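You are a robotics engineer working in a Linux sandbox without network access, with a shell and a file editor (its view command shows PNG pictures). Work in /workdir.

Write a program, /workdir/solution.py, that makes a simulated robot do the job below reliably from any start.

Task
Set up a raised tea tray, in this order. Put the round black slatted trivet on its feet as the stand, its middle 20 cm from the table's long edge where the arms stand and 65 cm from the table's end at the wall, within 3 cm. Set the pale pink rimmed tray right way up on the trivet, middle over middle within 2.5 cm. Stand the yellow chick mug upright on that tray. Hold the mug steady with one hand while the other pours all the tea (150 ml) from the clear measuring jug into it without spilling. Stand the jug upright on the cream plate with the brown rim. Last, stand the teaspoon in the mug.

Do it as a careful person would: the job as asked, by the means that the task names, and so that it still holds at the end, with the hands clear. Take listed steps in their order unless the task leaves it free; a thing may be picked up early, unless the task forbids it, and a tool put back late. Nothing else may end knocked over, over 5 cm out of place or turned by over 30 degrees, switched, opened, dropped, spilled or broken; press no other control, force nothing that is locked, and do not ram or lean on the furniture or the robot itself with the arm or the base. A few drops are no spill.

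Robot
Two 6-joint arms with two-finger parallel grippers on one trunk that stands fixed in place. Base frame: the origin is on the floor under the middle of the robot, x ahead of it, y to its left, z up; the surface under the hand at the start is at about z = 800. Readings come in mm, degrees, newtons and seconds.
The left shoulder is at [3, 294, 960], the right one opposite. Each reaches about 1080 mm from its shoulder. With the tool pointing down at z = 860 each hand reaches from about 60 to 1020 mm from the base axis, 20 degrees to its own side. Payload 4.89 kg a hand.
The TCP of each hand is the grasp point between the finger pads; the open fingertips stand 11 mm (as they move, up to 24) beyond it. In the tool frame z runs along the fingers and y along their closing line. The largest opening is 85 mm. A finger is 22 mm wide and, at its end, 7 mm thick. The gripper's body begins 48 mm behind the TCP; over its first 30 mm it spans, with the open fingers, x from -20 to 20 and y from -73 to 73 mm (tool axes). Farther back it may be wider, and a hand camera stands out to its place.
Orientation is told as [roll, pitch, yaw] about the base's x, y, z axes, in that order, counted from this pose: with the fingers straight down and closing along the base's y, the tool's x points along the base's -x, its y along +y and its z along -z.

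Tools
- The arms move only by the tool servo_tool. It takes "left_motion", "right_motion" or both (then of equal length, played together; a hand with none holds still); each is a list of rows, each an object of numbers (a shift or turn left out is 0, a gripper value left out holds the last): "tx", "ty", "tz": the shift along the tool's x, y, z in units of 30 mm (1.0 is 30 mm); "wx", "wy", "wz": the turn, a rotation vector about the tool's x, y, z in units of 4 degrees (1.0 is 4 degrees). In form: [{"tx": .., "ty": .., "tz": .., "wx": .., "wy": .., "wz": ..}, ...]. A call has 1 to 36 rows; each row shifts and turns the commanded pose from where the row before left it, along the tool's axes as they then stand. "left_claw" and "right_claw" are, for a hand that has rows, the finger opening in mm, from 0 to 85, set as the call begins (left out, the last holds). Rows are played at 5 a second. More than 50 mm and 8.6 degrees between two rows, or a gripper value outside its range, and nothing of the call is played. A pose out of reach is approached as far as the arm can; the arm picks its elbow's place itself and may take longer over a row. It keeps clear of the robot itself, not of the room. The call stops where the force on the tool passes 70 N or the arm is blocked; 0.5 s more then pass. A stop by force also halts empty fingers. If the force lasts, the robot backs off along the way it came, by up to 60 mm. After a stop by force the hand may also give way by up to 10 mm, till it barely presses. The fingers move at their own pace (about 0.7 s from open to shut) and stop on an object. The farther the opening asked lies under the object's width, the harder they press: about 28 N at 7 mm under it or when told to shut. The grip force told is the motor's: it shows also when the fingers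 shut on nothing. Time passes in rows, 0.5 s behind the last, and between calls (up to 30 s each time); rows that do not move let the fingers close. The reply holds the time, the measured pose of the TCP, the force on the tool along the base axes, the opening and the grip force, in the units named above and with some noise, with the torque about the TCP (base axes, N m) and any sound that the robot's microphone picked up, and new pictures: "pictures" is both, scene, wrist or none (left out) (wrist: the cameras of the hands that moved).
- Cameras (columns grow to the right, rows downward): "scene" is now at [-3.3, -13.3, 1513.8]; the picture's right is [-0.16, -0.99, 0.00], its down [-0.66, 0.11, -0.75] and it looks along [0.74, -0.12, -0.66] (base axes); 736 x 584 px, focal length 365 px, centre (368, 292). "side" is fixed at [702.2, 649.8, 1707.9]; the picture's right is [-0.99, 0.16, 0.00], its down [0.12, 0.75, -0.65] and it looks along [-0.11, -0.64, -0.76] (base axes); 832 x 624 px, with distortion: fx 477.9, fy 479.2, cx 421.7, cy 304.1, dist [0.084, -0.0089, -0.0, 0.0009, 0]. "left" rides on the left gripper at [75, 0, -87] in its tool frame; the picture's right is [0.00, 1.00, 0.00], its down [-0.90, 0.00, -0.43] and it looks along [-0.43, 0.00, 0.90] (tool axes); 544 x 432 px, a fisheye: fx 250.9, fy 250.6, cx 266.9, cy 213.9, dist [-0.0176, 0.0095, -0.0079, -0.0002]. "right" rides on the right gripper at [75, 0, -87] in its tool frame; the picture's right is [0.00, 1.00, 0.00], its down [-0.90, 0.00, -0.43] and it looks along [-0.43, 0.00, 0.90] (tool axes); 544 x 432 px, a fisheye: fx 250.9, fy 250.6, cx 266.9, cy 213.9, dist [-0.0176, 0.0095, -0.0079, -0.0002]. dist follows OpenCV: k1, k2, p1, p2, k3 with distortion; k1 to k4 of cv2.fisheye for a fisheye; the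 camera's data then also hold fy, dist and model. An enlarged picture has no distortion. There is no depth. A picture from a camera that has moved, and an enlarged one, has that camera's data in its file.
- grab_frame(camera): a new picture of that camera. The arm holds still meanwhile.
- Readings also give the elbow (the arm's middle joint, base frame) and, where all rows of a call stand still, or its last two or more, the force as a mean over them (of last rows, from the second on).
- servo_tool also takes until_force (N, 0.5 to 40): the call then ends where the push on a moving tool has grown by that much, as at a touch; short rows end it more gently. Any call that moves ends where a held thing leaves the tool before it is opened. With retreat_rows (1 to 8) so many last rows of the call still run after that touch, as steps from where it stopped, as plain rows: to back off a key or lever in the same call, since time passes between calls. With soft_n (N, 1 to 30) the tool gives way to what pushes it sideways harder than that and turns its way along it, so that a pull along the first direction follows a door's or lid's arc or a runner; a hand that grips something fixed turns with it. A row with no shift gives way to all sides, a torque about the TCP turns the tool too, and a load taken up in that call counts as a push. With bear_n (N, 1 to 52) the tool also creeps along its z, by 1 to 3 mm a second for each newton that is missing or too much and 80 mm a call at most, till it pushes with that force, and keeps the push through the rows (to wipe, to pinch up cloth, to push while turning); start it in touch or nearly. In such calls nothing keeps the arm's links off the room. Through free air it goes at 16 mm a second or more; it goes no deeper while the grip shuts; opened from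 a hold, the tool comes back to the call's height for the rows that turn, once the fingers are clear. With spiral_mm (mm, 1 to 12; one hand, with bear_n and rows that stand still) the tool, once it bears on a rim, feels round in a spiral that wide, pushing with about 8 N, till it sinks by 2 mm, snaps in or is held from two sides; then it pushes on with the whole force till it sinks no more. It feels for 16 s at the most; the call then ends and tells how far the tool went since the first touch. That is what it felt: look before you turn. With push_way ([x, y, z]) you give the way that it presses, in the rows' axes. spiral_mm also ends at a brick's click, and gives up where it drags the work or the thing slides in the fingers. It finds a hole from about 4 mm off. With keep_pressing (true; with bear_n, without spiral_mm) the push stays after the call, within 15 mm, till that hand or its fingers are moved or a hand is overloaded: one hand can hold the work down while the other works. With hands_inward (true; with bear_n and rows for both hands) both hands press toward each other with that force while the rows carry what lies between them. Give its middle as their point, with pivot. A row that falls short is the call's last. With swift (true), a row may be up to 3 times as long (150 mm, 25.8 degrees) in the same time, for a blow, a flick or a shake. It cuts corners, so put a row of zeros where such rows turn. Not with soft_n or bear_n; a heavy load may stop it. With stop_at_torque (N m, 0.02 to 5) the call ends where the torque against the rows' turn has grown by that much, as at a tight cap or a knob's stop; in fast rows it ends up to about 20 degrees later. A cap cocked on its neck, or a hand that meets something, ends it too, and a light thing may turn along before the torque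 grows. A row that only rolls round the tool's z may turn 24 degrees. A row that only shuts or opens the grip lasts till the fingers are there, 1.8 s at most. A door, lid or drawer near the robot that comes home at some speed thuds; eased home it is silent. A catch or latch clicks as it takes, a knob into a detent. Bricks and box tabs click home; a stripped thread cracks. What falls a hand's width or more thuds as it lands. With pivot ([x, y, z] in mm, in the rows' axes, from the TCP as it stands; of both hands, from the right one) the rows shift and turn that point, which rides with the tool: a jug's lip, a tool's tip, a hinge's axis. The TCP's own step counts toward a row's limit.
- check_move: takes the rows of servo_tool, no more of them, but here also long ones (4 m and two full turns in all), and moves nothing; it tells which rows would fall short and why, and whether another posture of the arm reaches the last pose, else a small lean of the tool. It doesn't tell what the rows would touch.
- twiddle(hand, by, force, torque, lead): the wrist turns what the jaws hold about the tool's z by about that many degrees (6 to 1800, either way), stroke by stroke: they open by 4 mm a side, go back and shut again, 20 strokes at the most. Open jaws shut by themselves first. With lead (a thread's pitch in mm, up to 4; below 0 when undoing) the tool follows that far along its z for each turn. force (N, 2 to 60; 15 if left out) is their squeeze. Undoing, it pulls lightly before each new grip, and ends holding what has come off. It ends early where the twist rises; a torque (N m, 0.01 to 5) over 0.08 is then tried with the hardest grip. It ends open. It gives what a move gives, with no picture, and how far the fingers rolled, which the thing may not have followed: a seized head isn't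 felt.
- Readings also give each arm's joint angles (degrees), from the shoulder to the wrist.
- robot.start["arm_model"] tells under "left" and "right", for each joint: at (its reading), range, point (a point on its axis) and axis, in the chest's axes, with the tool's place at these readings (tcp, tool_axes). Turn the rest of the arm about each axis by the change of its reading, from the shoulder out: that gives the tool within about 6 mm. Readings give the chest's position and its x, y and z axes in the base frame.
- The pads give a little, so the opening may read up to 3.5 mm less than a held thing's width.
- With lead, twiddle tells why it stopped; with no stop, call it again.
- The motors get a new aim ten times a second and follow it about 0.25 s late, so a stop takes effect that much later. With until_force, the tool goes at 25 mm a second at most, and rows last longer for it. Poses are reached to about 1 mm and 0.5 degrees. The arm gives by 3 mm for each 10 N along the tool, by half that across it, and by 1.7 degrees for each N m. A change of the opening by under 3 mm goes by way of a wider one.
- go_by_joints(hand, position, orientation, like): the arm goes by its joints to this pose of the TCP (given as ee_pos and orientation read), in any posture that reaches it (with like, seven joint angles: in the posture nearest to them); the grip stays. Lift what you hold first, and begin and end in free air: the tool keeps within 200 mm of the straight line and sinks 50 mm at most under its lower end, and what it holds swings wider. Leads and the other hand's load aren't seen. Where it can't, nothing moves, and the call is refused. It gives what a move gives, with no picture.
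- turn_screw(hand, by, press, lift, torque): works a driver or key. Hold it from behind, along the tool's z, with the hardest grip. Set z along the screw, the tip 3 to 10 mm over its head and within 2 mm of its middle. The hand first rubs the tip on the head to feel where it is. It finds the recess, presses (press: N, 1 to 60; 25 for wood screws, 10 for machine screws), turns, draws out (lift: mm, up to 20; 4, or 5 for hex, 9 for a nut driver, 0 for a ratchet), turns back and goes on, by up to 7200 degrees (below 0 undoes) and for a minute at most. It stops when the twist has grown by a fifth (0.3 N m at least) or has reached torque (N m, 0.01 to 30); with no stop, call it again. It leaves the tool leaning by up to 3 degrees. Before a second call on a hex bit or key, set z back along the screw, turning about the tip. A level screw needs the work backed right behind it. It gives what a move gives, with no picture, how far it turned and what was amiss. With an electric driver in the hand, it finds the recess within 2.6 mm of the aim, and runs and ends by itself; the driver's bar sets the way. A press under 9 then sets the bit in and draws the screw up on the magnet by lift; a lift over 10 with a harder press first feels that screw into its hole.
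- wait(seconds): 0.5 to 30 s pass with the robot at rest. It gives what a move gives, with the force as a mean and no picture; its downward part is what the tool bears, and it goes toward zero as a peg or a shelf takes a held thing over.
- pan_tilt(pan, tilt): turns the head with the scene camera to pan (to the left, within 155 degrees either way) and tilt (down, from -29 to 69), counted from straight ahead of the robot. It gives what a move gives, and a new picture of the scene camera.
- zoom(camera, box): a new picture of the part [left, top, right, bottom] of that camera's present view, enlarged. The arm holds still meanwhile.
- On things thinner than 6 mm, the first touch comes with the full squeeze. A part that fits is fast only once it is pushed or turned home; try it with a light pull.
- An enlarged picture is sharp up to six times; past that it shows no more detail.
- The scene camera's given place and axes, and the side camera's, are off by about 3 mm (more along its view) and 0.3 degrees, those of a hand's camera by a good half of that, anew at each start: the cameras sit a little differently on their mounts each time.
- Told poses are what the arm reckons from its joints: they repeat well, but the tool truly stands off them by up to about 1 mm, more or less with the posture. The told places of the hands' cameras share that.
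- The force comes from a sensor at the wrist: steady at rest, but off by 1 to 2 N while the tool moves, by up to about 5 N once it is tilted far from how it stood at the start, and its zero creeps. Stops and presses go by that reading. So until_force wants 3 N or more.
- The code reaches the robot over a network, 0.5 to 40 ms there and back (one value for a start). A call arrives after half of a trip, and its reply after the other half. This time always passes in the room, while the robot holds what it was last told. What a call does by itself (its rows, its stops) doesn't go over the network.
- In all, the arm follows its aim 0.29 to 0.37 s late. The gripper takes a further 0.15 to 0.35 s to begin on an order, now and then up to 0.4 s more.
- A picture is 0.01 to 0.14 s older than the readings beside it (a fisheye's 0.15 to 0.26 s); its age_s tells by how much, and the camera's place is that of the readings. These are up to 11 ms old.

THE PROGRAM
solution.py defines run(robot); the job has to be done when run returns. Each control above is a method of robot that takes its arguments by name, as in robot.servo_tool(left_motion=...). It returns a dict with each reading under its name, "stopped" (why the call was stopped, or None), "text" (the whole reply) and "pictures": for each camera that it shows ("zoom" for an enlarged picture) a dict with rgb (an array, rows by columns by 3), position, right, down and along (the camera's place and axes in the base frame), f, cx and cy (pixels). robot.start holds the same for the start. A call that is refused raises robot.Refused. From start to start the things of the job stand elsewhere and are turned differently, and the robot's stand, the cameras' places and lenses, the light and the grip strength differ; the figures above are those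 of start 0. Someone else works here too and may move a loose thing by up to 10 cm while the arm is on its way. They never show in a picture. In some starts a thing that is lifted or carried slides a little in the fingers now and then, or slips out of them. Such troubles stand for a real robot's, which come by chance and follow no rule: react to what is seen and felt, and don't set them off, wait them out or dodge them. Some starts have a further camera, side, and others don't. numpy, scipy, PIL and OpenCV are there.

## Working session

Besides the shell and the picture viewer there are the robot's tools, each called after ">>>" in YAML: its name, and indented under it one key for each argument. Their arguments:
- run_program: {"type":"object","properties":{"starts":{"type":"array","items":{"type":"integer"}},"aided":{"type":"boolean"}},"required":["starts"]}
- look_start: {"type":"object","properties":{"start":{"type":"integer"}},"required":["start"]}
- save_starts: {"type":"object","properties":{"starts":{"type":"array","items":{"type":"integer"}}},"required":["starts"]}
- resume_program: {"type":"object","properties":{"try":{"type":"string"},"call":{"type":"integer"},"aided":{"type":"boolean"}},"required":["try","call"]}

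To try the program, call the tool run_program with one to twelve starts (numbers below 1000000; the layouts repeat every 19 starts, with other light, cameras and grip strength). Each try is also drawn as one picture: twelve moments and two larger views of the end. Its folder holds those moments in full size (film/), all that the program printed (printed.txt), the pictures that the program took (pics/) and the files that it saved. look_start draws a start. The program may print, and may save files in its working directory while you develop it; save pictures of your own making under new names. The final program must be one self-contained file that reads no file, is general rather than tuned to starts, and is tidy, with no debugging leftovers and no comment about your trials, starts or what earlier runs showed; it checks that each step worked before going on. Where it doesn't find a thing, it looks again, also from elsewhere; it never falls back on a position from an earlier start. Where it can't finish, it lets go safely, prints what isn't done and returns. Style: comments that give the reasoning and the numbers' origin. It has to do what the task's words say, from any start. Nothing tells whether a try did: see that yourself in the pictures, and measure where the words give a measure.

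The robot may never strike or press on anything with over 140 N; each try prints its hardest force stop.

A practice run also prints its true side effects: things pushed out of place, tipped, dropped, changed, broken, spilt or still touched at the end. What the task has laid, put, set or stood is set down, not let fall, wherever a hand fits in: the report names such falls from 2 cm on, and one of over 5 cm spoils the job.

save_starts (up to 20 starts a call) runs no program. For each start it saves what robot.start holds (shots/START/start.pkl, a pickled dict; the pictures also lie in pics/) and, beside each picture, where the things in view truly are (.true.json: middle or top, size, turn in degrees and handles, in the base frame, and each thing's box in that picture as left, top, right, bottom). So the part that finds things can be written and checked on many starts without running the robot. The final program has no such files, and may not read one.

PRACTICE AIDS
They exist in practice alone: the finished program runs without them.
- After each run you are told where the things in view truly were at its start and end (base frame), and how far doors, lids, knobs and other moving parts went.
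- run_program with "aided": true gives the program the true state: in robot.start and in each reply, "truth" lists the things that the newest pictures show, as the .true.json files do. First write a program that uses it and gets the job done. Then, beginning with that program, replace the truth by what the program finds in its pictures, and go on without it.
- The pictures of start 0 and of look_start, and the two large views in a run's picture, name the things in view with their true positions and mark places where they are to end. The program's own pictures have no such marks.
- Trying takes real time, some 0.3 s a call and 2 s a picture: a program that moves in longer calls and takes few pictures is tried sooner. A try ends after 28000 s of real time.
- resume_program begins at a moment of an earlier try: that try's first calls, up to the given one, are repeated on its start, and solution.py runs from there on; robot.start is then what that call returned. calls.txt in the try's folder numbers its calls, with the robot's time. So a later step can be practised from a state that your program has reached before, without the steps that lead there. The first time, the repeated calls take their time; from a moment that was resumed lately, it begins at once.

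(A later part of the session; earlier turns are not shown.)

```bash
cd /workdir; cat src/e_plans.py
```

```text
# ------------------------------------------------------------------------------------ planning

APPROACH = 70.0  # the last straight stretch along the fingers, onto a thing and off it again
HOVER = 25.0  # how high over its place a load stops for a last look before it is lowered
RUN_UP = 15.0  # how far behind the trivet the fingers come down
POINTING_DOWN = [("right", 1), ("left", 1)]  # the arms and postures for a grip from above
POURING_ARM = ("left", -1)
# A load goes at the lowest of these heights that is free, so that it can't fall far if it slips.
CARRY_HEIGHTS = np.array([22.0, 36.0, 50.0, 65.0, 80.0, 110.0, 150.0])
HEADINGS = np.arange(0.0, 360.0, 15.0)

# Ways to take a thing: the tool's poses in the thing's frame, how little each is liked, the opening
# to come with, and the least and the most that the gap may read once the fingers have it.
Grasps = namedtuple("Grasps", "poses costs opening gaps")
Grip = namedtuple("Grip", "hand posture pose opening gaps")


def rim_pinch(angle, radius, height, flare, lean, flip):
    """One finger on either side of a wall that flares outward, the pads' middle at that height."""
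    wall = spin("z", angle) @ at(radius, 0, height) @ spin("y", flare)
    return backed(wall @ aim(90.0, lean, flip), 12.0)  # the pads' middle is 12 mm beyond the TCP


def tray_grasps():
    """The middle of a long side, where the tray's weight has the shortest lever."""
    angle, lean, flip = grid((90, -90), np.arange(-30, 31, 10), (0, 1))
    # The lowest corner of a pad stays 7 mm over the table, clear of the tray's floor too.
    height = 7.0 + 12.0 * np.cos(np.radians(lean)) + 11.0 * np.abs(np.sin(np.radians(lean)))
    poses = rim_pinch(angle, TRAY_HALF_WIDTH - 2.5, height, 15.0, lean, flip)
    return Grasps(poses, 2.0 * np.abs(lean), 22.0, (1.0, 9.0))


def mug_grasps():
    """The rim, away from the handle: the body is wider than the gripper opens."""
    angle, lean, flip = grid(np.arange(45, 316, 15), np.arange(-40, 41, 10), (0, 1))
    poses = rim_pinch(angle, MUG_RIM - 3.0, MUG_HEIGHT - 12.0, 0.0, lean, flip)
    return Grasps(poses, 0.6 * np.abs(lean), 36.0, (2.0, 14.0))


def jug_rim_grasps():
    """The rim between handle and spout; good for moving the jug, though not for pouring."""
    angle, lean, flip = grid(np.r_[45:136:15, 225:316:15], np.arange(-40, 41, 10), (0, 1))
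    poses = rim_pinch(angle, JUG_RIM - 2.0, JUG_HEIGHT - 15.0, 4.0, lean, flip)
    return Grasps(poses, 0.6 * np.abs(lean), 36.0, (1.0, 12.0))


def jug_hook_grasps():
    """From the side, one finger through the handle just under its top, as a hand holds a jug.

    The pads lie flat on the handle's 10 mm thick leg, 96 mm from the jug's axis. The TCP stops
    9 mm short of the leg's middle, or the inner knuckle would meet the jug's wall.
    """
    heading, lean = grid((-90, 90), (90, 75))
    poses = backed(at(96.0, 0.0, 104.0) @ aim(heading, lean, True), 9.0)
    return Grasps(poses, 90.0 - lean, 33.0, (6.0, 18.0))


def mug_handle_grasps():
    """Across the outermost part of the handle, from the side and above, leaving the mouth free."""
    lean, flip = grid((50, 60), (0, 1))
    return Grasps(at(82.0, 0.0, 72.0) @ aim(180.0, lean, flip), lean - 50.0, 45.0, (8.0, 24.0))


def spoon_grasps(leans, rolls=(0,)):
    """Across the handle 25 mm behind the middle, where it arches off the table.

    A pad's lowest corner is on the table. A lean above 0 points the fingers toward the bowl.
    A roll about the handle reaches further, but one pad then stands higher: a last resort.
    """
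    lean, roll, flip = grid(leans, rolls, (0, 1))
    corner = at(-11.0 * np.sign(lean) * (1 - 2 * flip), 0.0, -fingertip(0.0))
    height = 0.5 + 21.0 * np.abs(np.sin(np.radians(roll)))  # an open finger's back is 21 mm out
    poses = at(-25.0, 0.0, height) @ spin("x", roll) @ aim(0.0, lean, flip) @ corner
    return Grasps(poses, 20.0 * np.abs(roll), 28.0, (1.0, 13.0))


FROM_ABOVE = {"tray": tray_grasps(), "mug": mug_grasps(), "jug": jug_rim_grasps(),
              "spoon": spoon_grasps(range(-40, 41, 10), (0, -6, 6, -12, 12))}


def pour_path(mug, heading):
    """The jug's poses from upright beside the mug to empty, its spout toward the heading.

    Tea 23 mm deep reaches the lip at a tilt of about 68 degrees and is gone by 90. So by 62 the
    lip is in its place, 20 mm over the rim and 12 mm short of the axis to allow for the stream's
    throw. Before that it is further back and higher, to keep the jug off the mug and the tray.
    """
    tilt = np.arange(0.0, 106.0)
    early = np.clip(1.0 - tilt / 62.0, 0.0, 1.0)
    lip = at(-12.0 - 78.0 * early, 0.0, MUG_HEIGHT + 20.0 + 62.0 * np.sqrt(early * (2.0 - early)))
    jug_from_lip = placed(-JUG_LIP, 0.0, -JUG_HEIGHT, 180.0)
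    return placed(*place_of(mug), heading) @ lip @ spin("y", tilt) @ jug_from_lip


def joint_travel(grip, start, ends):
    """The cost of going from one tool pose to others: a tenth of the largest turn of a joint."""
    q = joints_for(np.concatenate([ends, [start]]), grip.hand, grip.posture)[0]
    return 0.1 * np.abs(q[:-1] - q[-1]).max(-1)


class Planner:
    """Chooses among the ways to look at, take and carry a thing. The lowest cost wins."""

    def __init__(self, arms, room):
        self.arms, self.room = arms, room

    def effort(self, hand, posture, poses):
        """How far the joints have to go; changing the posture counts as a long way."""
        apart = np.abs(joints_for(poses, hand, posture)[0] - self.arms.joints(hand)).max(-1)
        return 0.1 * apart + 20.0 * (posture != self.arms.posture(hand))

    def viewpoint(self, hand, point, standoff, slant):
        """The cost and the tool pose of the best view down on a point, at about that slant."""
        tilt, heading, roll = grid(range(0, 49, 12), range(0, 360, 30), range(0, 360, 30))
        sight = at(*point) @ spin("z", heading) @ spin("y", 180.0 - tilt) @ spin("z", roll)
        # The point shows 10 degrees off the picture's middle, on the side away from the fingers.
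        poses = backed(sight, standoff) @ spin("y", -10.0) @ inv(CAMERA_IN_TOOL)
        spare = self.arms.spare(hand, 1, poses, WIDE_OPEN)
        costs = np.abs(tilt - slant) - 0.5 * spare + self.effort(hand, 1, poses)
        costs[spare < 5.0] = np.inf
        return costs.min(), poses[costs.argmin()]

    def room_to_grip(self, name, hand, posture, tools, opening):
        """The room to spare for coming to these tool poses along the fingers, or leaving them."""
        touching, before = (name, "table"), backed(tools, APPROACH)
        return np.minimum(self.arms.spare(hand, posture, tools, opening, touching),
                          self.arms.spare(hand, posture, before, WIDE_OPEN, touching))

    def grips(self, name, pose, grasps, arms):
        """The grips that reach a thing in this pose, with their costs, the best first."""
        found, tools = [], pose @ grasps.poses
        for hand, posture in arms:
            spare = self.room_to_grip(name, hand, posture, tools, grasps.opening)
            costs = grasps.costs - 2.0 * spare + self.effort(hand, posture, tools)
            found += [(costs[i], Grip(hand, posture, grasps.poses[i], grasps.opening, grasps.gaps))
                      for i in np.flatnonzero(spare >= 0)]
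        return sorted(found, key=first)

    def courses(self, start, end):
        """Poses on the table from start to end: straight, then bowed, turning either way round."""
        leg = (place_of(end) - place_of(start)) * [1, 1, 0]
        short = wrapped(yaw_of(end) - yaw_of(start))
        for bow, turn in product((0, 70, -70, 150, -150), (short, short - 360.0 * np.sign(short))):
            count = int(max((norm(leg) + 2 * abs(bow)) / 12.0, abs(turn) / 4.0)) + 2
            share = np.linspace(0, 1, count)
            aside = np.outer(bow * np.sin(np.pi * share), way(heading_of(leg) + 90.0))
            spots = place_of(start) + np.outer(share, leg) + aside
            if not bow or self.room.over_table(spots).all():  # a load that slips has to land on it
                yield placed(spots[:, 0], spots[:, 1], TABLE_Z, yaw_of(start) + turn * share)

    def carry_path(self, name, grip, start, end):
        """The tool's path that takes an upright thing low over the table to the end, or None."""
        arm, gap = (grip.hand, grip.posture), grip.gaps[1]
        clear = 30.0 if name == "tray" else 20.0  # a tray held by its rim sags on the far side
        for course in self.courses(start, end):
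            layers = raised(course[:, None], CARRY_HEIGHTS)
            q, free = joints_for(layers @ grip.pose, *arm)
            if free.max(1).min() < 0 or np.abs(np.diff(q[:, 2], axis=0)).max() > JOINT_JUMP:
                continue
            room = self.room.clearance(balls_at(layers, LOADS[name]), (name,))
            # It may stand close by the wall; then the room asked for grows as it comes away.
            away = np.linspace(0.0, 0.2 * level_distance(start, end), len(course))[:, None] - 1.0
            needed = np.minimum(room[0].max() + away, room[-1].max() + away[::-1])
            fits = room >= np.minimum(clear, needed)
            fits &= self.arms.spare(*arm, layers @ grip.pose, gap, (name,)) >= 0
            if not fits.any(1).all():
                continue
            heights = uniform_filter1d(maximum_filter1d(CARRY_HEIGHTS[fits.argmax(1)], 7), 7)
            aloft = raised(course, heights)
            path = np.concatenate([line(start, aloft[0]), aloft, line(aloft[-1], end)]) @ grip.pose
            if self.arms.path_spare(*arm, path, gap, (name, "table")) >= 0:
                return path
        return None

    def transfer(self, name, grips, start, targets, costs):
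        """The best of the grips with the best of the target poses that it can be carried to."""
        options = []
        for cost, grip in grips[:80]:
            tools = targets @ grip.pose
            spare = self.room_to_grip(name, grip.hand, grip.posture, tools, grip.opening)
            total = cost + costs - 2.0 * spare + joint_travel(grip, start @ grip.pose, tools)
            best = np.argsort(np.where(spare >= 0, total, np.inf))[:12]
            options += [(total[i], grip, targets[i]) for i in best if spare[i] >= 0]
        for _, grip, target in sorted(options, key=first)[:60]:
            if self.carry_path(name, grip, start, raised(target, HOVER)) is not None:
                return grip, target
        raise Trouble(f"no grip takes the {name} to its place")

    def free_spots(self, name):
        """Upright poses on the bare table, and their costs, to set a thing down in."""
        here = self.room.things[name]
        x, y, yaw = grid(range(110, 540, 60), range(200, 1130, 60), range(0, 360, 30))
        spots = self.room.on_table(x, y, yaw)
        room = self.room.clearance(balls_at(spots, LOADS[name]), (name, "table"))
        apart = level_distance(spots, here) + angle_between(spots, here)
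        costs = 0.1 * apart - 0.3 * np.minimum(room, 100.0)
        return spots[room > 30.0], costs[room > 30.0]

    def better_spots(self, name, wanted, arm, works=lambda spot: True):
        """Poses on the table, and their costs, from which one of the wanted grasps works."""
        spots, costs = self.free_spots(name)
        tools = spots[:, None] @ wanted.poses
        spare = self.room_to_grip(name, *arm, tools, wanted.opening).max(1, initial=0.0)
        costs = np.where(spare > 15.0, costs - 3.0 * spare, np.inf)
        good = [i for i in np.argsort(costs)[:40] if np.isfinite(costs[i]) and works(spots[i])]
        if not good:
            raise Trouble(f"no place on the table gives a better hold on the {name}")
        # Where no grip gets it that far, a spot on the way will do for now.
        best = spots[good[0]]
        poor = 200.0 + level_distance(spots, best) + 0.5 * angle_between(spots, best)
        rest = np.argsort(poor)[:300]
        return np.concatenate([spots[good], spots[rest]]), np.concatenate([costs[good], poor[rest]])

    def push(self, trivet, goal):
        """The hand, and its poses at both ends, for pushing the trivet to the goal.

        Where no hand gets behind it, or something is in its way, it is first pushed aslant.
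        """
        # Fingers 85 apart meet the edge 79.3 behind the middle; their front corners are put there,
        # level with the ring. They may stand askew of the course and lean, to get by things.
        askew, lean, flip = grid((0, -15, 15), (0, 15, -15, -30), (0, 1))
        corners = at(-79.3 + 8.0 * np.tan(np.radians(np.minimum(lean, 0.0))), 0.0, 9.0)
        tool_from_corners = aim(0.0, lean, flip) @ at(11.0 - 22.0 * flip, 0.0, -11.0)
        behind = spin("z", askew) @ corners @ tool_from_corners
        costs, touching = np.abs(askew) + 2.0 * np.abs(lean), ("trivet", "table")
        leg = place_of(goal) - place_of(trivet)
        for veer in (0.0, 25.0, -25.0, 50.0, -50.0, 75.0, -75.0):
            course = placed(*place_of(trivet), heading_of(leg) + veer)
            length = norm(leg) if veer == 0.0 else 50.0
            swept = balls_at(line(course, course @ at(length))[1:], LOADS["trivet"])
            if self.room.clearance(swept, touching).min() < 0:
                continue
            options = []
            for (hand, posture), i in product(POINTING_DOWN, range(len(behind))):
                start, end = course @ at(np.array([-RUN_UP, length])) @ behind[i]
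                path = line(raised(start, APPROACH), start, end)
                spare = self.arms.path_spare(hand, posture, path, WIDE_OPEN, touching)
                if spare >= 0:
                    cost = costs[i] - 2.0 * spare + self.effort(hand, posture, start)
                    options.append((cost, hand, start, end))
            if options:
                return min(options, key=first)[1:]
        raise Trouble("no hand can push the trivet toward its place")

    def pours(self, hooks, holder):
        """The ways to pour with these grasps: (cost, the grasp's index, the jug's poses)."""
        found = []
        for heading in HEADINGS:
            path = pour_path(self.room.things["mug"], heading)
            jug = balls_at(path[::3], LOADS["jug"])
            room = min(distance_to_balls(jug, self.arms.planned_shape(holder)).min() - 15.0,
                       self.room.clearance(jug, ("jug", "mug")).min() - 5.0)
            for i, tools in enumerate(path[::3] @ hooks.poses[:, None]):
                spare = self.arms.path_spare(*POURING_ARM, tools, hooks.gaps[1], ("jug",))
                if min(room, spare) >= 0:
                    found.append((-3.0 * min(room, spare), i, path))
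        return found

    def pour_from(self, jug, hooks, pours):
        """The best grip on a jug in this pose, and the pour that it can be carried to, or None."""
        options = [(cost + extra + 0.1 * abs(wrapped(yaw_of(path[0]) - yaw_of(jug))), grip, path)
                   for cost, grip in self.grips("jug", jug, hooks, [POURING_ARM])
                   for extra, i, path in pours if np.array_equal(hooks.poses[i], grip.pose)]
        for _, grip, path in sorted(options, key=first)[:8]:
            if self.carry_path("jug", grip, jug, path[0]) is not None:
                return grip, path
        return None

    def room_to_lower(self, grip, tools, height, touching):
        """The room to spare at these tool poses and that much higher."""
        both = np.stack([tools, raised(tools, height)])
        return self.arms.spare(grip.hand, grip.posture, both, grip.opening, touching).min(0)

    def spoon_into_mug(self, grips):
        """The best of the grips on the spoon and the tool's pose in the mug, or None."""
        # Bowl down and 12 degrees off the vertical, with the fingers coming in over the middle.
        floor = placed(*place_of(raised(self.room.things["mug"], MUG_FLOOR)), HEADINGS)
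        targets = floor @ at(10.0) @ spin("y", 78.0) @ at(-SPOON_HALF_LENGTH, 0.0, -8.0)
        options = []
        for cost, grip in grips:
            tools, start = targets @ grip.pose, self.room.things["spoon"] @ grip.pose
            spare = self.room_to_lower(grip, tools, MUG_HEIGHT + HOVER, ("mug",))
            costs = cost - 2.0 * spare + joint_travel(grip, start, tools)
            options += [(costs[i], grip, tools[i]) for i in np.flatnonzero(spare >= 0)]
        return min(options, key=first)[1:] if options else None

    def spoon_way(self, grip, goal):
        """The tool's stops on the way from where the spoon lay to over its place in the mug.

        Level, the spoon has only the last few mm of the fingertips to hold it; hanging, it has the
        length of its handle. So it is turned bowl down low over the bare table, not over the tray.
        """
        spots, costs = self.free_spots("spoon")
        low = at(*(place_of(spots) - place_of(self.room.things["mug"]) + 35.0 * UP).T) @ goal
        costs[self.room_to_lower(grip, low, MUG_HEIGHT, ("spoon",)) <= 15.0] = np.inf
        turned, over = low[costs.argmin()], raised(goal, MUG_HEIGHT + HOVER)
        return [turned, raised(turned, MUG_HEIGHT), over] if np.isfinite(costs.min()) else [over]
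```

```bash
cd /workdir; cat src/f_job.py
```

```text
# ------------------------------------------------------------------------------------ the job

TRIVET_PLACE = (200.0, 650.0)  # from the table's long edge and from its end at the wall
HANDLE_HEADING = -100.0  # the mug's handle points at the right arm, away from the pouring hand
# How high the top of each thing is, and from how far a hand's camera has all of it in view.
# They are sought in this order, so that the plate's dark rim is not taken for the trivet's ring.
VIEWS = {"plate": (PLATE_HEIGHT, 280.0), "trivet": (TRIVET_HEIGHT, 280.0),
         "tray": (TRAY_HEIGHT, 320.0), "mug": (MUG_HEIGHT, 200.0), "jug": (JUG_HEIGHT, 220.0),
         "spoon": (10.0, 230.0)}


class Handling:
    """Finding, taking and putting down the things."""

    def __init__(self, robot):
        self.room = Room()
        self.things = self.room.things
        self.arms = Arms(robot, self.room)
        self.plan = Planner(self.arms, self.room)
        self.eyes = Eyes(robot, self.arms, self.room)
        self.gripping = self.arms.gripping
        self.measured = set()  # the things measured from above since they were last touched
        self.tea_seen = self.spoon_seen = False  # in the mug, when it was last measured
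        self.misses = Counter()  # failed tries at a thing since it was last gripped
        self.doubted = {}  # where a thing was thought to be when a close look missed it

    def clear_view(self):
        self.arms.park(*HANDS)

    def look_down(self, point, standoff, slant):
        """A picture of a point from above, by whichever free hand gets the better view."""
        cost, pose, hand = min(((*self.plan.viewpoint(hand, point, standoff, slant), hand)
                                for hand in HANDS if not self.gripping[hand]), key=first)
        if not np.isfinite(cost):
            return self.eyes.from_head(point, standoff)
        self.arms.travel(hand, pose, 1)
        return self.eyes.from_hand(hand)

    def table_views(self, corner):
        """Pictures of the table's corner from different places, taken as they are needed."""
        self.clear_view()
        yield self.eyes.from_hand("right")
        yield self.eyes.from_head(corner + [200.0, 380.0, 0.0])
        for shift in at(np.array([90.0, 0.0, 150.0]), np.array([40.0, 150.0, 120.0])):
            self.arms.travel("right", shift @ PARK["right"], 1)
            yield self.eyes.from_hand("right")

    def find_table(self):
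        """Find the table's corner at the wall, ahead and to the right. Two views must agree."""
        guess, corners = at(400.0, -600.0, TABLE_Z), []
        for picture in self.table_views(place_of(guess)):
            corner = picture.table_corner(guess, 380.0)
            if corner is None:
                continue
            for earlier in corners:
                if level_distance(earlier @ at(*TRIVET_PLACE), corner @ at(*TRIVET_PLACE)) < 20.0:
                    return between(earlier, corner, 0.5)
            corners.append(corner)
        raise Trouble("the table's corner at the wall was not found")

    def search(self, names):
        """Look over the table with the head, in three overlapping parts. Tells what was found."""
        self.clear_view()
        points = place_of(self.room.on_table(330.0, np.array([200.0, 620.0, 1040.0])))
        pictures, found = [self.eyes.from_head(point + 40.0 * UP, 450.0) for point in points], []
        for name in names:
            fits = [self.eyes.locate(name, *view, 450.0) for view in zip(pictures, points)]
            if any(fits):
                self.things[name] = max(filter(None, fits), key=first)[1]
                found.append(name)
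        return found

    def places_to_look(self, name):
        """Points and slants: where a thing was, where the head sees it, and all over the table.

        The view that led to a miss may mislead again, so each miss changes the slant.
        """
        slant = 12.0 * (self.misses[name] % 3)
        if name in self.things:
            yield place_of(self.things[name]), slant
        if self.search([name]):
            yield place_of(self.things[name]), slant
        if name in self.things:
            yield place_of(self.things[name]), 0.0 if slant else 24.0
        for y, x in zip(*grid(range(150, 1200, 250), (160, 440))):
            yield place_of(self.room.on_table(x, y)), 0.0

    def measure(self, name):
        """The pose of a thing, measured from above unless that is done and still holds."""
        if name in self.measured:
            return self.things[name]
        top, standoff = VIEWS[name]
        for point, slant in self.places_to_look(name):
            for _ in range(2):  # once more if it shows far off the middle of the picture
                picture = self.look_down(point + top * UP, standoff + 2.0 * slant, slant)
                fit = self.eyes.locate(name, picture, point, 220.0)
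                if fit is None:
                    break
                self.things[name] = fit[1]
                if norm(place_of(fit[1]) - point) < 45.0:
                    self.measured.add(name)
                    self.note_surroundings(name, picture)
                    return fit[1]
                point = place_of(fit[1])
        raise Trouble(f"the {name} was not found")

    def note_surroundings(self, name, picture):
        """The picture that measures a thing also shows what is under it, and what is in the mug."""
        if name == "mug":
            self.tea_seen, self.spoon_seen = self.eyes.look_into_mug(picture)
        bearer = self.room.support(name, place_of(self.things[name]))[0]
        if bearer in ("tray", "plate"):
            self.confirm(bearer, picture)

    def confirm(self, name, picture, must_show=True):
        """Look at a thing while coming to it: someone may have moved it since it was measured."""
        known = self.things[name]
        if name in self.doubted and level_distance(self.doubted[name], known) < 8.0:
            return  # close looks miss it here, though the better one from above finds it
        shows, elsewhere = self.eyes.recheck(name, picture)
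        if elsewhere is not None:
            self.things[name] = elsewhere
        if elsewhere is not None or (must_show and not shows):
            self.doubted[name] = known
            self.measured.discard(name)
            raise Trouble(f"the {name} is no longer seen where it was")

    def reach_for(self, hand, name, stops):
        """Creep through the stops toward a thing, looking before each stretch and at the end."""
        for stop in stops:
            self.confirm(name, self.eyes.from_hand(hand))
            met = self.arms.feel(hand, stop, 6.0)
            if met and distance(self.arms.aimed[hand], stops[-1]) > 5.0:
                self.measured.discard(name)
                raise Trouble(f"the fingers met something on their way to the {name}")
        self.confirm(name, self.eyes.from_hand(hand))

    def close_on(self, name, grip):
        """Bring the fingers round a thing and close them on it, or else back off again."""
        arms, hand, goal = self.arms, grip.hand, self.things[name] @ grip.pose
        # The spoon's handle is so low that the fingers come straight down and feel for the table.
        stops = raised(goal, np.array([70.0, 35.0, 8.0])) if name == "spoon" else backed(
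            goal, APPROACH * np.array([1.0, 0.5, 0.0]))
        arms.travel(hand, stops[0], grip.posture)
        arms.set_fingers(hand, grip.opening)
        try:
            self.reach_for(hand, name, stops[1:])
            self.measured.discard(name)
            if name == "spoon":
                arms.feel(hand, raised(goal, -8.0), 3.0)
                arms.go(hand, raised(arms.aimed[hand], 0.5))
            arms.set_fingers(hand, 0.0)
            self.check_grip(name, grip)
        except Trouble:
            self.misses[name] += 1
            arms.set_fingers(hand, grip.opening)
            arms.go(hand, stops[0], step=15.0)
            raise
        self.gripping[hand], self.misses[name] = grip, 0

    def check_grip(self, name, grip):
        gap = self.arms.gap(grip.hand)
        if not grip.gaps[0] <= gap <= grip.gaps[1]:
            raise Trouble(f"the {name} is not between the fingers (gap {gap:.1f} mm)")

    def take(self, name, grip):
        self.close_on(name, grip)
        self.arms.holding[grip.hand] = (name, grip.pose)
        self.arms.go(grip.hand, raised(self.arms.aimed[grip.hand], 18.0), step=6.0)
        self.check_grip(name, grip)

    def confirm_under(self, hand, name):
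        """A last look at what a load is to stand on or in, from two sides: the load hides much."""
        point = place_of(self.things[name])
        for picture in (self.eyes.from_hand(hand), self.eyes.from_head(point, 250.0)):
            self.confirm(name, picture, must_show=False)

    def held_pose(self, hand):
        return self.arms.aimed[hand] @ inv(self.arms.holding[hand][1])

    def carry(self, hand, end):
        name = self.arms.holding[hand][0]
        path = self.plan.carry_path(name, self.gripping[hand], self.held_pose(hand), end)
        if path is None:
            raise Trouble(f"there is no free way for the {name}")
        self.arms.follow(hand, path, step=20.0, turn=5.0)
        self.check_grip(name, self.gripping[hand])

    def set_down(self, hand, target):
        """Carry the held thing to the target, lower it till it stands, and let go."""
        name, grasp = self.arms.holding[hand]
        self.carry(hand, raised(target, HOVER))
        bearer = self.room.support(name, place_of(target))[0]
        if bearer != "table":
            self.confirm_under(hand, bearer)
        if not self.arms.feel(hand, raised(target @ grasp, -10.0)):
            raise Trouble(f"nothing bears the {name} where it should stand")
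        self.things[name] = target
        self.let_go(hand)

    def let_go(self, hand):
        arms, grip = self.arms, self.gripping[hand]
        arms.set_fingers(hand, grip.opening)
        arms.holding[hand] = self.gripping[hand] = None
        arms.go(hand, backed(arms.aimed[hand], APPROACH), step=15.0)

    def move(self, name, targets, costs):
        """Take a thing from above and set it down in one of the target poses."""
        for load in self.loads_on(name):
            self.measure(load)
            self.move(load, *self.plan.free_spots(load))
        here = self.measure(name)
        grips = self.plan.grips(name, here, FROM_ABOVE[name], POINTING_DOWN)
        grip, target = self.plan.transfer(name, grips, here, targets, costs)
        self.take(name, grip)
        if name in self.loads_on("tray"):  # a load far off the middle may have had it tipped
            self.measured.discard("tray")
        self.set_down(grip.hand, target)

    def loads_on(self, bearer):
        return [name for name, pose in self.things.items() if pose[2, 3] > TABLE_Z + 1.0
                and self.room.support(name, place_of(pose))[0] == bearer]

    def put_back(self, hand):
        """Set a held thing down where it was taken, or at worst on whatever is under it."""
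        arms, (name, grasp) = self.arms, self.arms.holding[hand]
        try:
            self.check_grip(name, self.gripping[hand])
            if name == "spoon":  # it may hang steeply, and has to be turned level in free air
                arms.travel(hand, raised(self.things[name], 45.0) @ grasp)
            self.set_down(hand, self.things[name])
        except Trouble:
            if self.gripping[hand]:
                now = self.held_pose(hand)
                self.things[name] = self.room.at_rest(name, now)  # it will be looked for there
                if arms.gap(hand) >= self.gripping[hand].gaps[0]:
                    arms.feel(hand, raised(arms.aimed[hand], TABLE_Z - 10.0 - now[2, 3]))

    def release(self):
        """Set down whatever is still held, and let go with both hands."""
        for hand in sorted(HANDS, key=lambda hand: not self.arms.holding[hand]):
            if self.arms.holding[hand]:
                self.put_back(hand)
            if self.gripping[hand]:
                self.let_go(hand)


class Job(Handling):
    """The steps. Each tells whether it is seen to be done, and if not, works toward that."""

    def __init__(self, robot):
        super().__init__(robot)
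        self.jug_tipped = self.spoon_brought = False

    def trivet_step(self):
        if self.room.corner is None:
            self.room.corner = self.find_table()
            self.search(VIEWS)
        goal, trivet = self.room.on_table(*TRIVET_PLACE), self.measure("trivet")
        # The task allows 30 mm. It is worth getting closer only while the trivet is bare.
        if level_distance(trivet, goal) < (20.0 if self.loads_on("trivet") else 8.0):
            return True
        for load in self.loads_on("trivet"):
            self.measure(load)
            self.move(load, *self.plan.free_spots(load))
        self.push_trivet(*self.plan.push(trivet, goal))
        return False

    def push_trivet(self, hand, start, end):
        """The trivet is too flat to grip: two open fingers at its edge slide it and centre it."""
        arms = self.arms
        arms.travel(hand, raised(start, APPROACH), 1)
        try:
            self.reach_for(hand, "trivet", [raised(start, APPROACH / 2.0), start])
            self.measured.discard("trivet")
            # Sliding it takes about 3 N; far more means that it has run into something.
            blocked = arms.go(hand, end, step=5.0, until_force=15.0)
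            course = unit(place_of(end) - place_of(start))
            slid = place_of(arms.aimed[hand]) - place_of(start) - RUN_UP * course
            self.things["trivet"] = at(*slid[:2]) @ self.things["trivet"]
            arms.go(hand, at(*(-10.0 * course)) @ arms.aimed[hand], step=15.0)
        finally:
            arms.go(hand, raised(arms.aimed[hand], APPROACH), step=15.0)
        if blocked:
            raise Trouble("the trivet has run into something")

    def tray_step(self):
        tray, trivet = self.measure("tray"), self.things["trivet"]
        # The task allows 25 mm, and either of the two may be measured 4 mm off.
        if level_distance(tray, trivet) < (17.0 if self.loads_on("tray") else 10.0):
            return True
        yaw = yaw_of(self.room.corner) + np.add(*grid((90, -90), (0, -15, 15)))
        targets = placed(*place_of(raised(trivet, TRIVET_HEIGHT)), yaw)
        self.move("tray", targets, np.abs(wrapped(yaw - yaw_of(tray))))
        return False

    def mug_step(self):
        if self.gripping["right"]:
            return True
        mug, middle = self.measure("mug"), raised(self.things["tray"], TRAY_FLOOR)
        ready = self.room.jug_emptied or abs(wrapped(yaw_of(mug) - HANDLE_HEADING)) < 40.0
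        if level_distance(mug, middle) < 30.0 and ready:
            return True
        # If the wrist can't turn the handle all the way, it is turned further on the tray.
        off = np.arange(-180.0, 180.0, 15.0)
        costs = 0.5 * np.abs(off) + 150.0 * (np.abs(off) > 25.0)
        self.move("mug", placed(*place_of(middle), HANDLE_HEADING + off), costs)
        return False

    def pour_step(self):
        if self.room.jug_emptied or (self.jug_tipped and self.tea_seen):
            self.room.jug_emptied = True
            return True
        arms, plan, mug = self.arms, self.plan, self.things["mug"]
        self.measure("plate")
        jug = self.measure("jug")
        holds = plan.grips("mug", mug, mug_handle_grasps(), POINTING_DOWN[:1])
        if not holds:
            raise Trouble("the right hand can't reach the mug's handle")
        hold, hooks = holds[0][1], jug_hook_grasps()
        holder = arm_shape(hold.hand, hold.posture, mug @ hold.pose, hold.opening)
        with arms.imagined(hold.hand, holder):
            pours = plan.pours(hooks, hold.hand)
            chosen = plan.pour_from(jug, hooks, pours)
            if chosen is None:
                wanted = hooks._replace(poses=hooks.poses[sorted({i for _, i, _ in pours})])
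                spots = plan.better_spots("jug", wanted, POURING_ARM,
                                          lambda spot: plan.pour_from(spot, hooks, pours))
        if chosen is None:  # the handle is out of reach or points a bad way
            self.move("jug", *spots)
            return False
        hook, path = chosen
        self.close_on("mug", hold)
        self.take("jug", hook)
        self.carry(hook.hand, path[0])
        self.check_grip("mug", hold)
        full = arms.weigh(hook.hand)
        self.tip_jug(hook.hand, path @ hook.pose)
        self.check_grip("jug", hook)
        self.jug_tipped = True
        if full - arms.weigh(hook.hand) < 0.8:  # 150 ml weigh 1.5 N
            raise Trouble("the jug has not got lighter by the tea's weight")
        self.room.jug_emptied = True
        return True

    def tip_jug(self, hand, path):
        """Tip the jug along the path, whose poses are one degree apart, and right it again."""
        arms = self.arms
        try:
            arms.follow(hand, path[:63], step=15.0, turn=3.0)
            arms.follow(hand, path[63:], turn=0.7)  # slowly, for a thin stream
            arms.play(hand, [path[-1]] * 15)  # three seconds for the last drops
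        finally:
            reached = angle_between(path, arms.aimed[hand]).argmin()
            arms.follow(hand, path[reached::-1], step=15.0, turn=3.0)

    def jug_step(self):
        hand, plate = POURING_ARM[0], self.measure("plate")
        targets = placed(*place_of(raised(plate, PLATE_FLOOR)), HEADINGS)
        if self.arms.holding[hand]:
            grips = [(0.0, self.gripping[hand])]
            _, target = self.plan.transfer("jug", grips, self.held_pose(hand), targets, 0.0)
            self.set_down(hand, target)
            self.release()
        elif level_distance(self.measure("jug"), plate) < 15.0:
            return True
        else:
            self.move("jug", targets, 0.0)
        return False

    def spoon_step(self):
        if self.spoon_brought and self.spoon_seen:
            return True
        arms, steep = self.arms, spoon_grasps((30, 40, 50))
        spoon = self.measure("spoon")
        chosen = self.plan.spoon_into_mug(self.plan.grips("spoon", spoon, steep, POINTING_DOWN))
        if chosen is None:  # it lies so that the fingers can't lean toward its bowl
            self.move("spoon", *self.plan.better_spots("spoon", steep, POINTING_DOWN[0]))
            return False
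        grip, goal = chosen
        hand = grip.hand
        self.take("spoon", grip)
        arms.go(hand, raised(arms.aimed[hand], 25.0), step=12.0)
        self.check_grip("spoon", grip)
        self.spoon_brought = True
        self.measured.discard("mug")  # however this ends, the next round looks into the mug
        stops = self.plan.spoon_way(grip, goal)
        for stop in stops:
            arms.travel(hand, stop)
            self.check_grip("spoon", grip)
        self.confirm_under(hand, "mug")
        arms.feel(hand, raised(goal, -8.0), 3.0)
        if arms.aimed[hand][2, 3] > goal[2, 3] + 40.0:
            arms.go(hand, stops[-1], step=15.0)
            raise Trouble("the spoon met something before the mug's floor")
        del self.things["spoon"]
        self.let_go(hand)
        return False


def run(robot):
    job = Job(robot)
    steps = {"put the trivet in its place": job.trivet_step,
             "set the tray on the trivet": job.tray_step,
             "stand the mug on the tray": job.mug_step,
             "pour the tea into the mug": job.pour_step,
             "stand the jug on the plate": job.jug_step,
             "stand the spoon in the mug": job.spoon_step}
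    # Each round goes through the steps from the first, so one that has come undone is done again.
    rounds, troubled, to_do = Counter(), False, list(steps)
    while to_do and rounds[to_do[0]] < 8:
        try:
            if troubled:
                job.release()
            troubled, to_do = False, list(steps)
            while to_do and steps[to_do[0]]():
                to_do.pop(0)
        except (Trouble, robot.Refused) as trouble:
            print(f"Trying to {to_do[0]}: {trouble}.")
            troubled = True
        rounds.update(to_do[:1])
    for ending in (job.release, job.clear_view):
        try:
            ending()
        except (Trouble, robot.Refused) as trouble:
            print(f"Taking the hands away: {trouble}.")
    if job.room.jug_emptied and not job.tea_seen:
        to_do.append("pour the tea into the mug (the jug is empty, but no tea shows in the mug)")
    print("Not done: " + "; ".join(to_do) + "." if to_do else "All steps are done.")
```

```bash
cd /workdir; cat src/z_dev.py; cat margins.py; cat held.py; cat fk.sh
```

```text
# ---- development logging (not part of the final program)
import pickle as _pickle, time as _time, sys as _sys
_sys.path.insert(0, '/workdir')
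import truthpose as _tp
_run = run
_CENTRE = dict(tray=[0, 0, 10], mug=[16.8, 6.5, 57], jug=[15.5, 0, 72], spoon=[0, 0, 7])


class _Spy:
    def __init__(s, robot):
        s._r = robot; s.start = robot.start; s.Refused = robot.Refused; s.n = 0; s.last = robot.start
        s.log = open('log.txt', 'w'); s.truth = {}; s.T = {}; s.ref = {}

    def __getattr__(s, name):
        f = getattr(s._r, name)

        def call(**k):
            r = f(**k); s.n += 1
            fr = _sys._getframe(1); where = []; thing = None; job = None
            while fr and fr.f_code.co_name != 'run':
                if fr.f_code.co_name not in ('play', 'follow', '<genexpr>', '<listcomp>', 'go'): where.append(fr.f_code.co_name)
                if thing is None and isinstance(fr.f_locals.get('name'), str): thing = fr.f_locals['name']
                fr = fr.f_back
            job = fr.f_locals.get('job')
            where = '>'.join(where[::-1]).replace('_step', '')
            if 'clock' in r: s.last = r
            txt = f"{s.n:3d} {s.last['clock']:6.1f} {where}"
            for h in HANDS:
                if h + '_motion' in k or k.get('hand') == h:
                    txt += f" {h[0]} n{len(k.get(h + '_motion', []))} {r[h + '_ee_pos']} {r[h + '_orientation']} F{r[h + '_force']} M{r[h + '_torque']} gap {r[h + '_finger_gap']} {r[h + '_gripper_force']}"
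            if r.get('stopped'): txt += ' STOP ' + r['stopped'].replace('the force on the tool changed by as much as was asked', 'touch').split('; the comm')[0]
            txt += ''.join(' | ' + l for l in r['text'].split('\n') if 'sound' in l.lower() or 'left the' in l)
            for t in r.get('truth', []):
                if 'foot_top_z' in t and t['name'] in _tp.NAMES.values():
                    v = (t['centre'], t['yaw'], t['tilt'], t['foot_top_z'])
                    if r.get('pictures'): s.T[t['name']] = t
                    if s.truth.get(t['name']) != v:
                        s.truth[t['name']] = v; txt += f"\n        {t['name']} {v}"
            for h in HANDS:
                held = job.arms.holding[h]
                if not held: s.ref[h] = None
                elif h + '_motion' in k:
                    t = {t['name']: t for t in r.get('truth', [])}.get(_tp.NAMES[held[0]])
                    if t:
                        T = at(*r[h + '_ee_pos']); T[:3, :3] = Rotation.from_euler('xyz', r[h + '_orientation'], degrees=True).as_matrix() @ TOOL_DOWN
                        P = T @ inv(held[1]); c = carried(inv(P), np.array([t['centre']], float))[0] - _CENTRE[held[0]]
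                        txt += f"\n      @@ {held[0]} off {np.round(c).tolist()} tilt {t['tilt']} (supposed {np.degrees(np.arccos(min(P[2, 2], 1))):.0f}) gap {r[h + '_finger_gap']} low {t['foot_top_z'][0]}"
            print(txt, file=s.log, flush=True)
            for cam, c in (r.get('pictures') or {}).items():
                d = dict(c); d['rgb'] = cv2.imencode('.png', c['rgb'][:, :, ::-1])[1]
                state = dict(things=dict(job.things), corner=job.room.corner, holding=dict(job.arms.holding), emptied=job.room.jug_emptied)
                _pickle.dump(dict(cam=cam, pic=d, truth=r.get('truth'), note=(thing, where.split('>')[-2:][0]), where=where, args=k if name != 'servo_tool' else None, state=state,
                                  readings={a: b for a, b in s.last.items() if a not in ('pictures', 'text', 'truth')}), open(f'p{s.n:03d}_{cam}.pkl', 'wb'))
            return r
        return call


def _err(spy, name, pose):
    t = spy.T.get(_tp.NAMES[name])
    txt = f"at {np.round(place_of(pose), 1).tolist()} yaw {yaw_of(pose):.1f}"
    if t is None: return txt
    T = placed(*_tp.xyzyaw(name, t))
    return txt + f" err {level_distance(pose, T):.1f} mm {wrapped(yaw_of(pose) - yaw_of(T)):.1f} deg"


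def run(robot):
    spy = _Spy(robot)
    locate, recheck, corner = Eyes.locate, Eyes.recheck, Picture.table_corner
    say = lambda *a: print('      ##', *a, file=spy.log, flush=True)

    def _locate(s, name, *a):
        r = locate(s, name, *a); say('locate', name, r and f"{r[0]:.2f} {_err(spy, name, r[1])}"); return r

    def _recheck(s, name, *a):
        r = recheck(s, name, *a); say('recheck', name, np.round(s.dbg, 2), r[0], r[1] is not None and _err(spy, name, r[1]), 'known', _err(spy, name, s.room.things[name])); return r

    def _corner(s, *a):
        r = corner(s, *a); say('corner', r is not None and f"{np.round(place_of(r), 1).tolist()} {yaw_of(r):.2f} goal {np.round(place_of(r @ at(200, 650)), 1).tolist()}"); return r
    into = Eyes.look_into_mug

    def _into(s, *a):
        r = into(s, *a); say('into', np.round(s.dbg, 2).tolist()); return r
    Eyes.look_into_mug = _into
    Eyes.locate, Eyes.recheck, Picture.table_corner = _locate, _recheck, _corner
    _run(spy)
    print('calls', spy.n, 'clock', spy.last['clock'], 'cpu', round(_time.process_time(), 1))
import sys,glob,re,collections,numpy as np
S=collections.defaultdict(list);into=[];cor=[]
for run in sorted(sum((glob.glob('runs/'+g) for g in sys.argv[1:]),[])):
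    call='';poured=False
    for l in open(run+'/log.txt'):
        if re.match(r' *\d+ ',l):
            call=l
            if 'tip_jug' in l: poured=True
        m=re.match(r' +## locate (\w+) ([\d.]+) at \[.*, ([\d.]+)\] yaw \S+ err ([\d.]+) mm (\S+) deg',l)
        if m and 'look_down' in call:
            n=m[1]+('-empty' if m[1]=='jug' and poured else '');a=abs(float(m[5]))
            if m[1]=='tray': a=min(a,180-a)
            if m[1] in('plate','trivet'): a=0
            S[n].append((float(m[2]),float(m[4]),a,run[5:]))
        elif 'look_down' in call and re.match(r' +## locate \w+ None',l): print('none',run,l.strip())
        m=re.match(r' +## into \[(.*), (.*)\]',l)
        if m: into.append((float(m[1]),float(m[2]),poured))
for n,v in S.items():
    a=np.array([x[:3] for x in v]);print(f"{n:10s} n{len(v)} score min {a[:,0].min():.2f} p5 {np.percentile(a[:,0],5):.2f}  err max {a[:,1].max():.1f} p95 {np.percentile(a[:,1],95):.1f}  ang max {a[:,2].max():.1f} p95 {np.percentile(a[:,2],95):.1f}",v[a[:,0].argmin()][3],v[a[:,1].argmax()][3],v[a[:,2].argmax()][3])
I=np.array(into);print('red before',I[I[:,2]==0,0].max(),'after',I[I[:,2]==1,0].min(),'green',np.sort(I[I[:,2]==1,1]).round(2).tolist())
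import sys,glob,re
for run in sorted(glob.glob('runs/'+sys.argv[1])):
    L=open(run+'/log.txt').read().split('\n');out=[];last=None;call=''
    for l in L:
        if re.match(r' *\d+ ',l): call=l
        m=re.match(r' +@@ (\w+) off \[(.*)\] tilt (\d+) \(supposed (\w+)\) gap ([\d.]+) low (.*)',l)
        if m:
            off=[int(float(x)) for x in m[2].split(',')];sup=0 if m[4]=='nan' else int(m[4]);v=(m[1],off,int(m[3])-sup)
            if last is None or last[0]!=v[0] or max(abs(a-b) for a,b in zip(off,last[1]))>3 or abs(v[2]-last[2])>2:
                w=call.split()
                out.append(f"{'|' if last is None or last[0]!=v[0] else ''}{w[0]}:{m[1]}{off}t{v[2]}g{m[5]}".replace(' ','')+('*LEFT' if 'left the' in call else ''));last=v
    print(run[5:],' '.join(out))
m=$(( ($1+$2)/2 ))
(timeout 570 python fake.py $1 $m > f1.txt 2>&1 &  timeout 570 python fake.py $m $2 > f2.txt 2>&1; wait); echo ok $(cat f1.txt f2.txt | grep -c "All steps") of $(cat f1.txt f2.txt | grep -c "robot"); cat f1.txt f2.txt | grep -v -E "mover.$|All steps" | uniq -c | grep -A1 -E "Trying|Not done|!!!|Error" | grep -v '^--' | cut -c1-200
```

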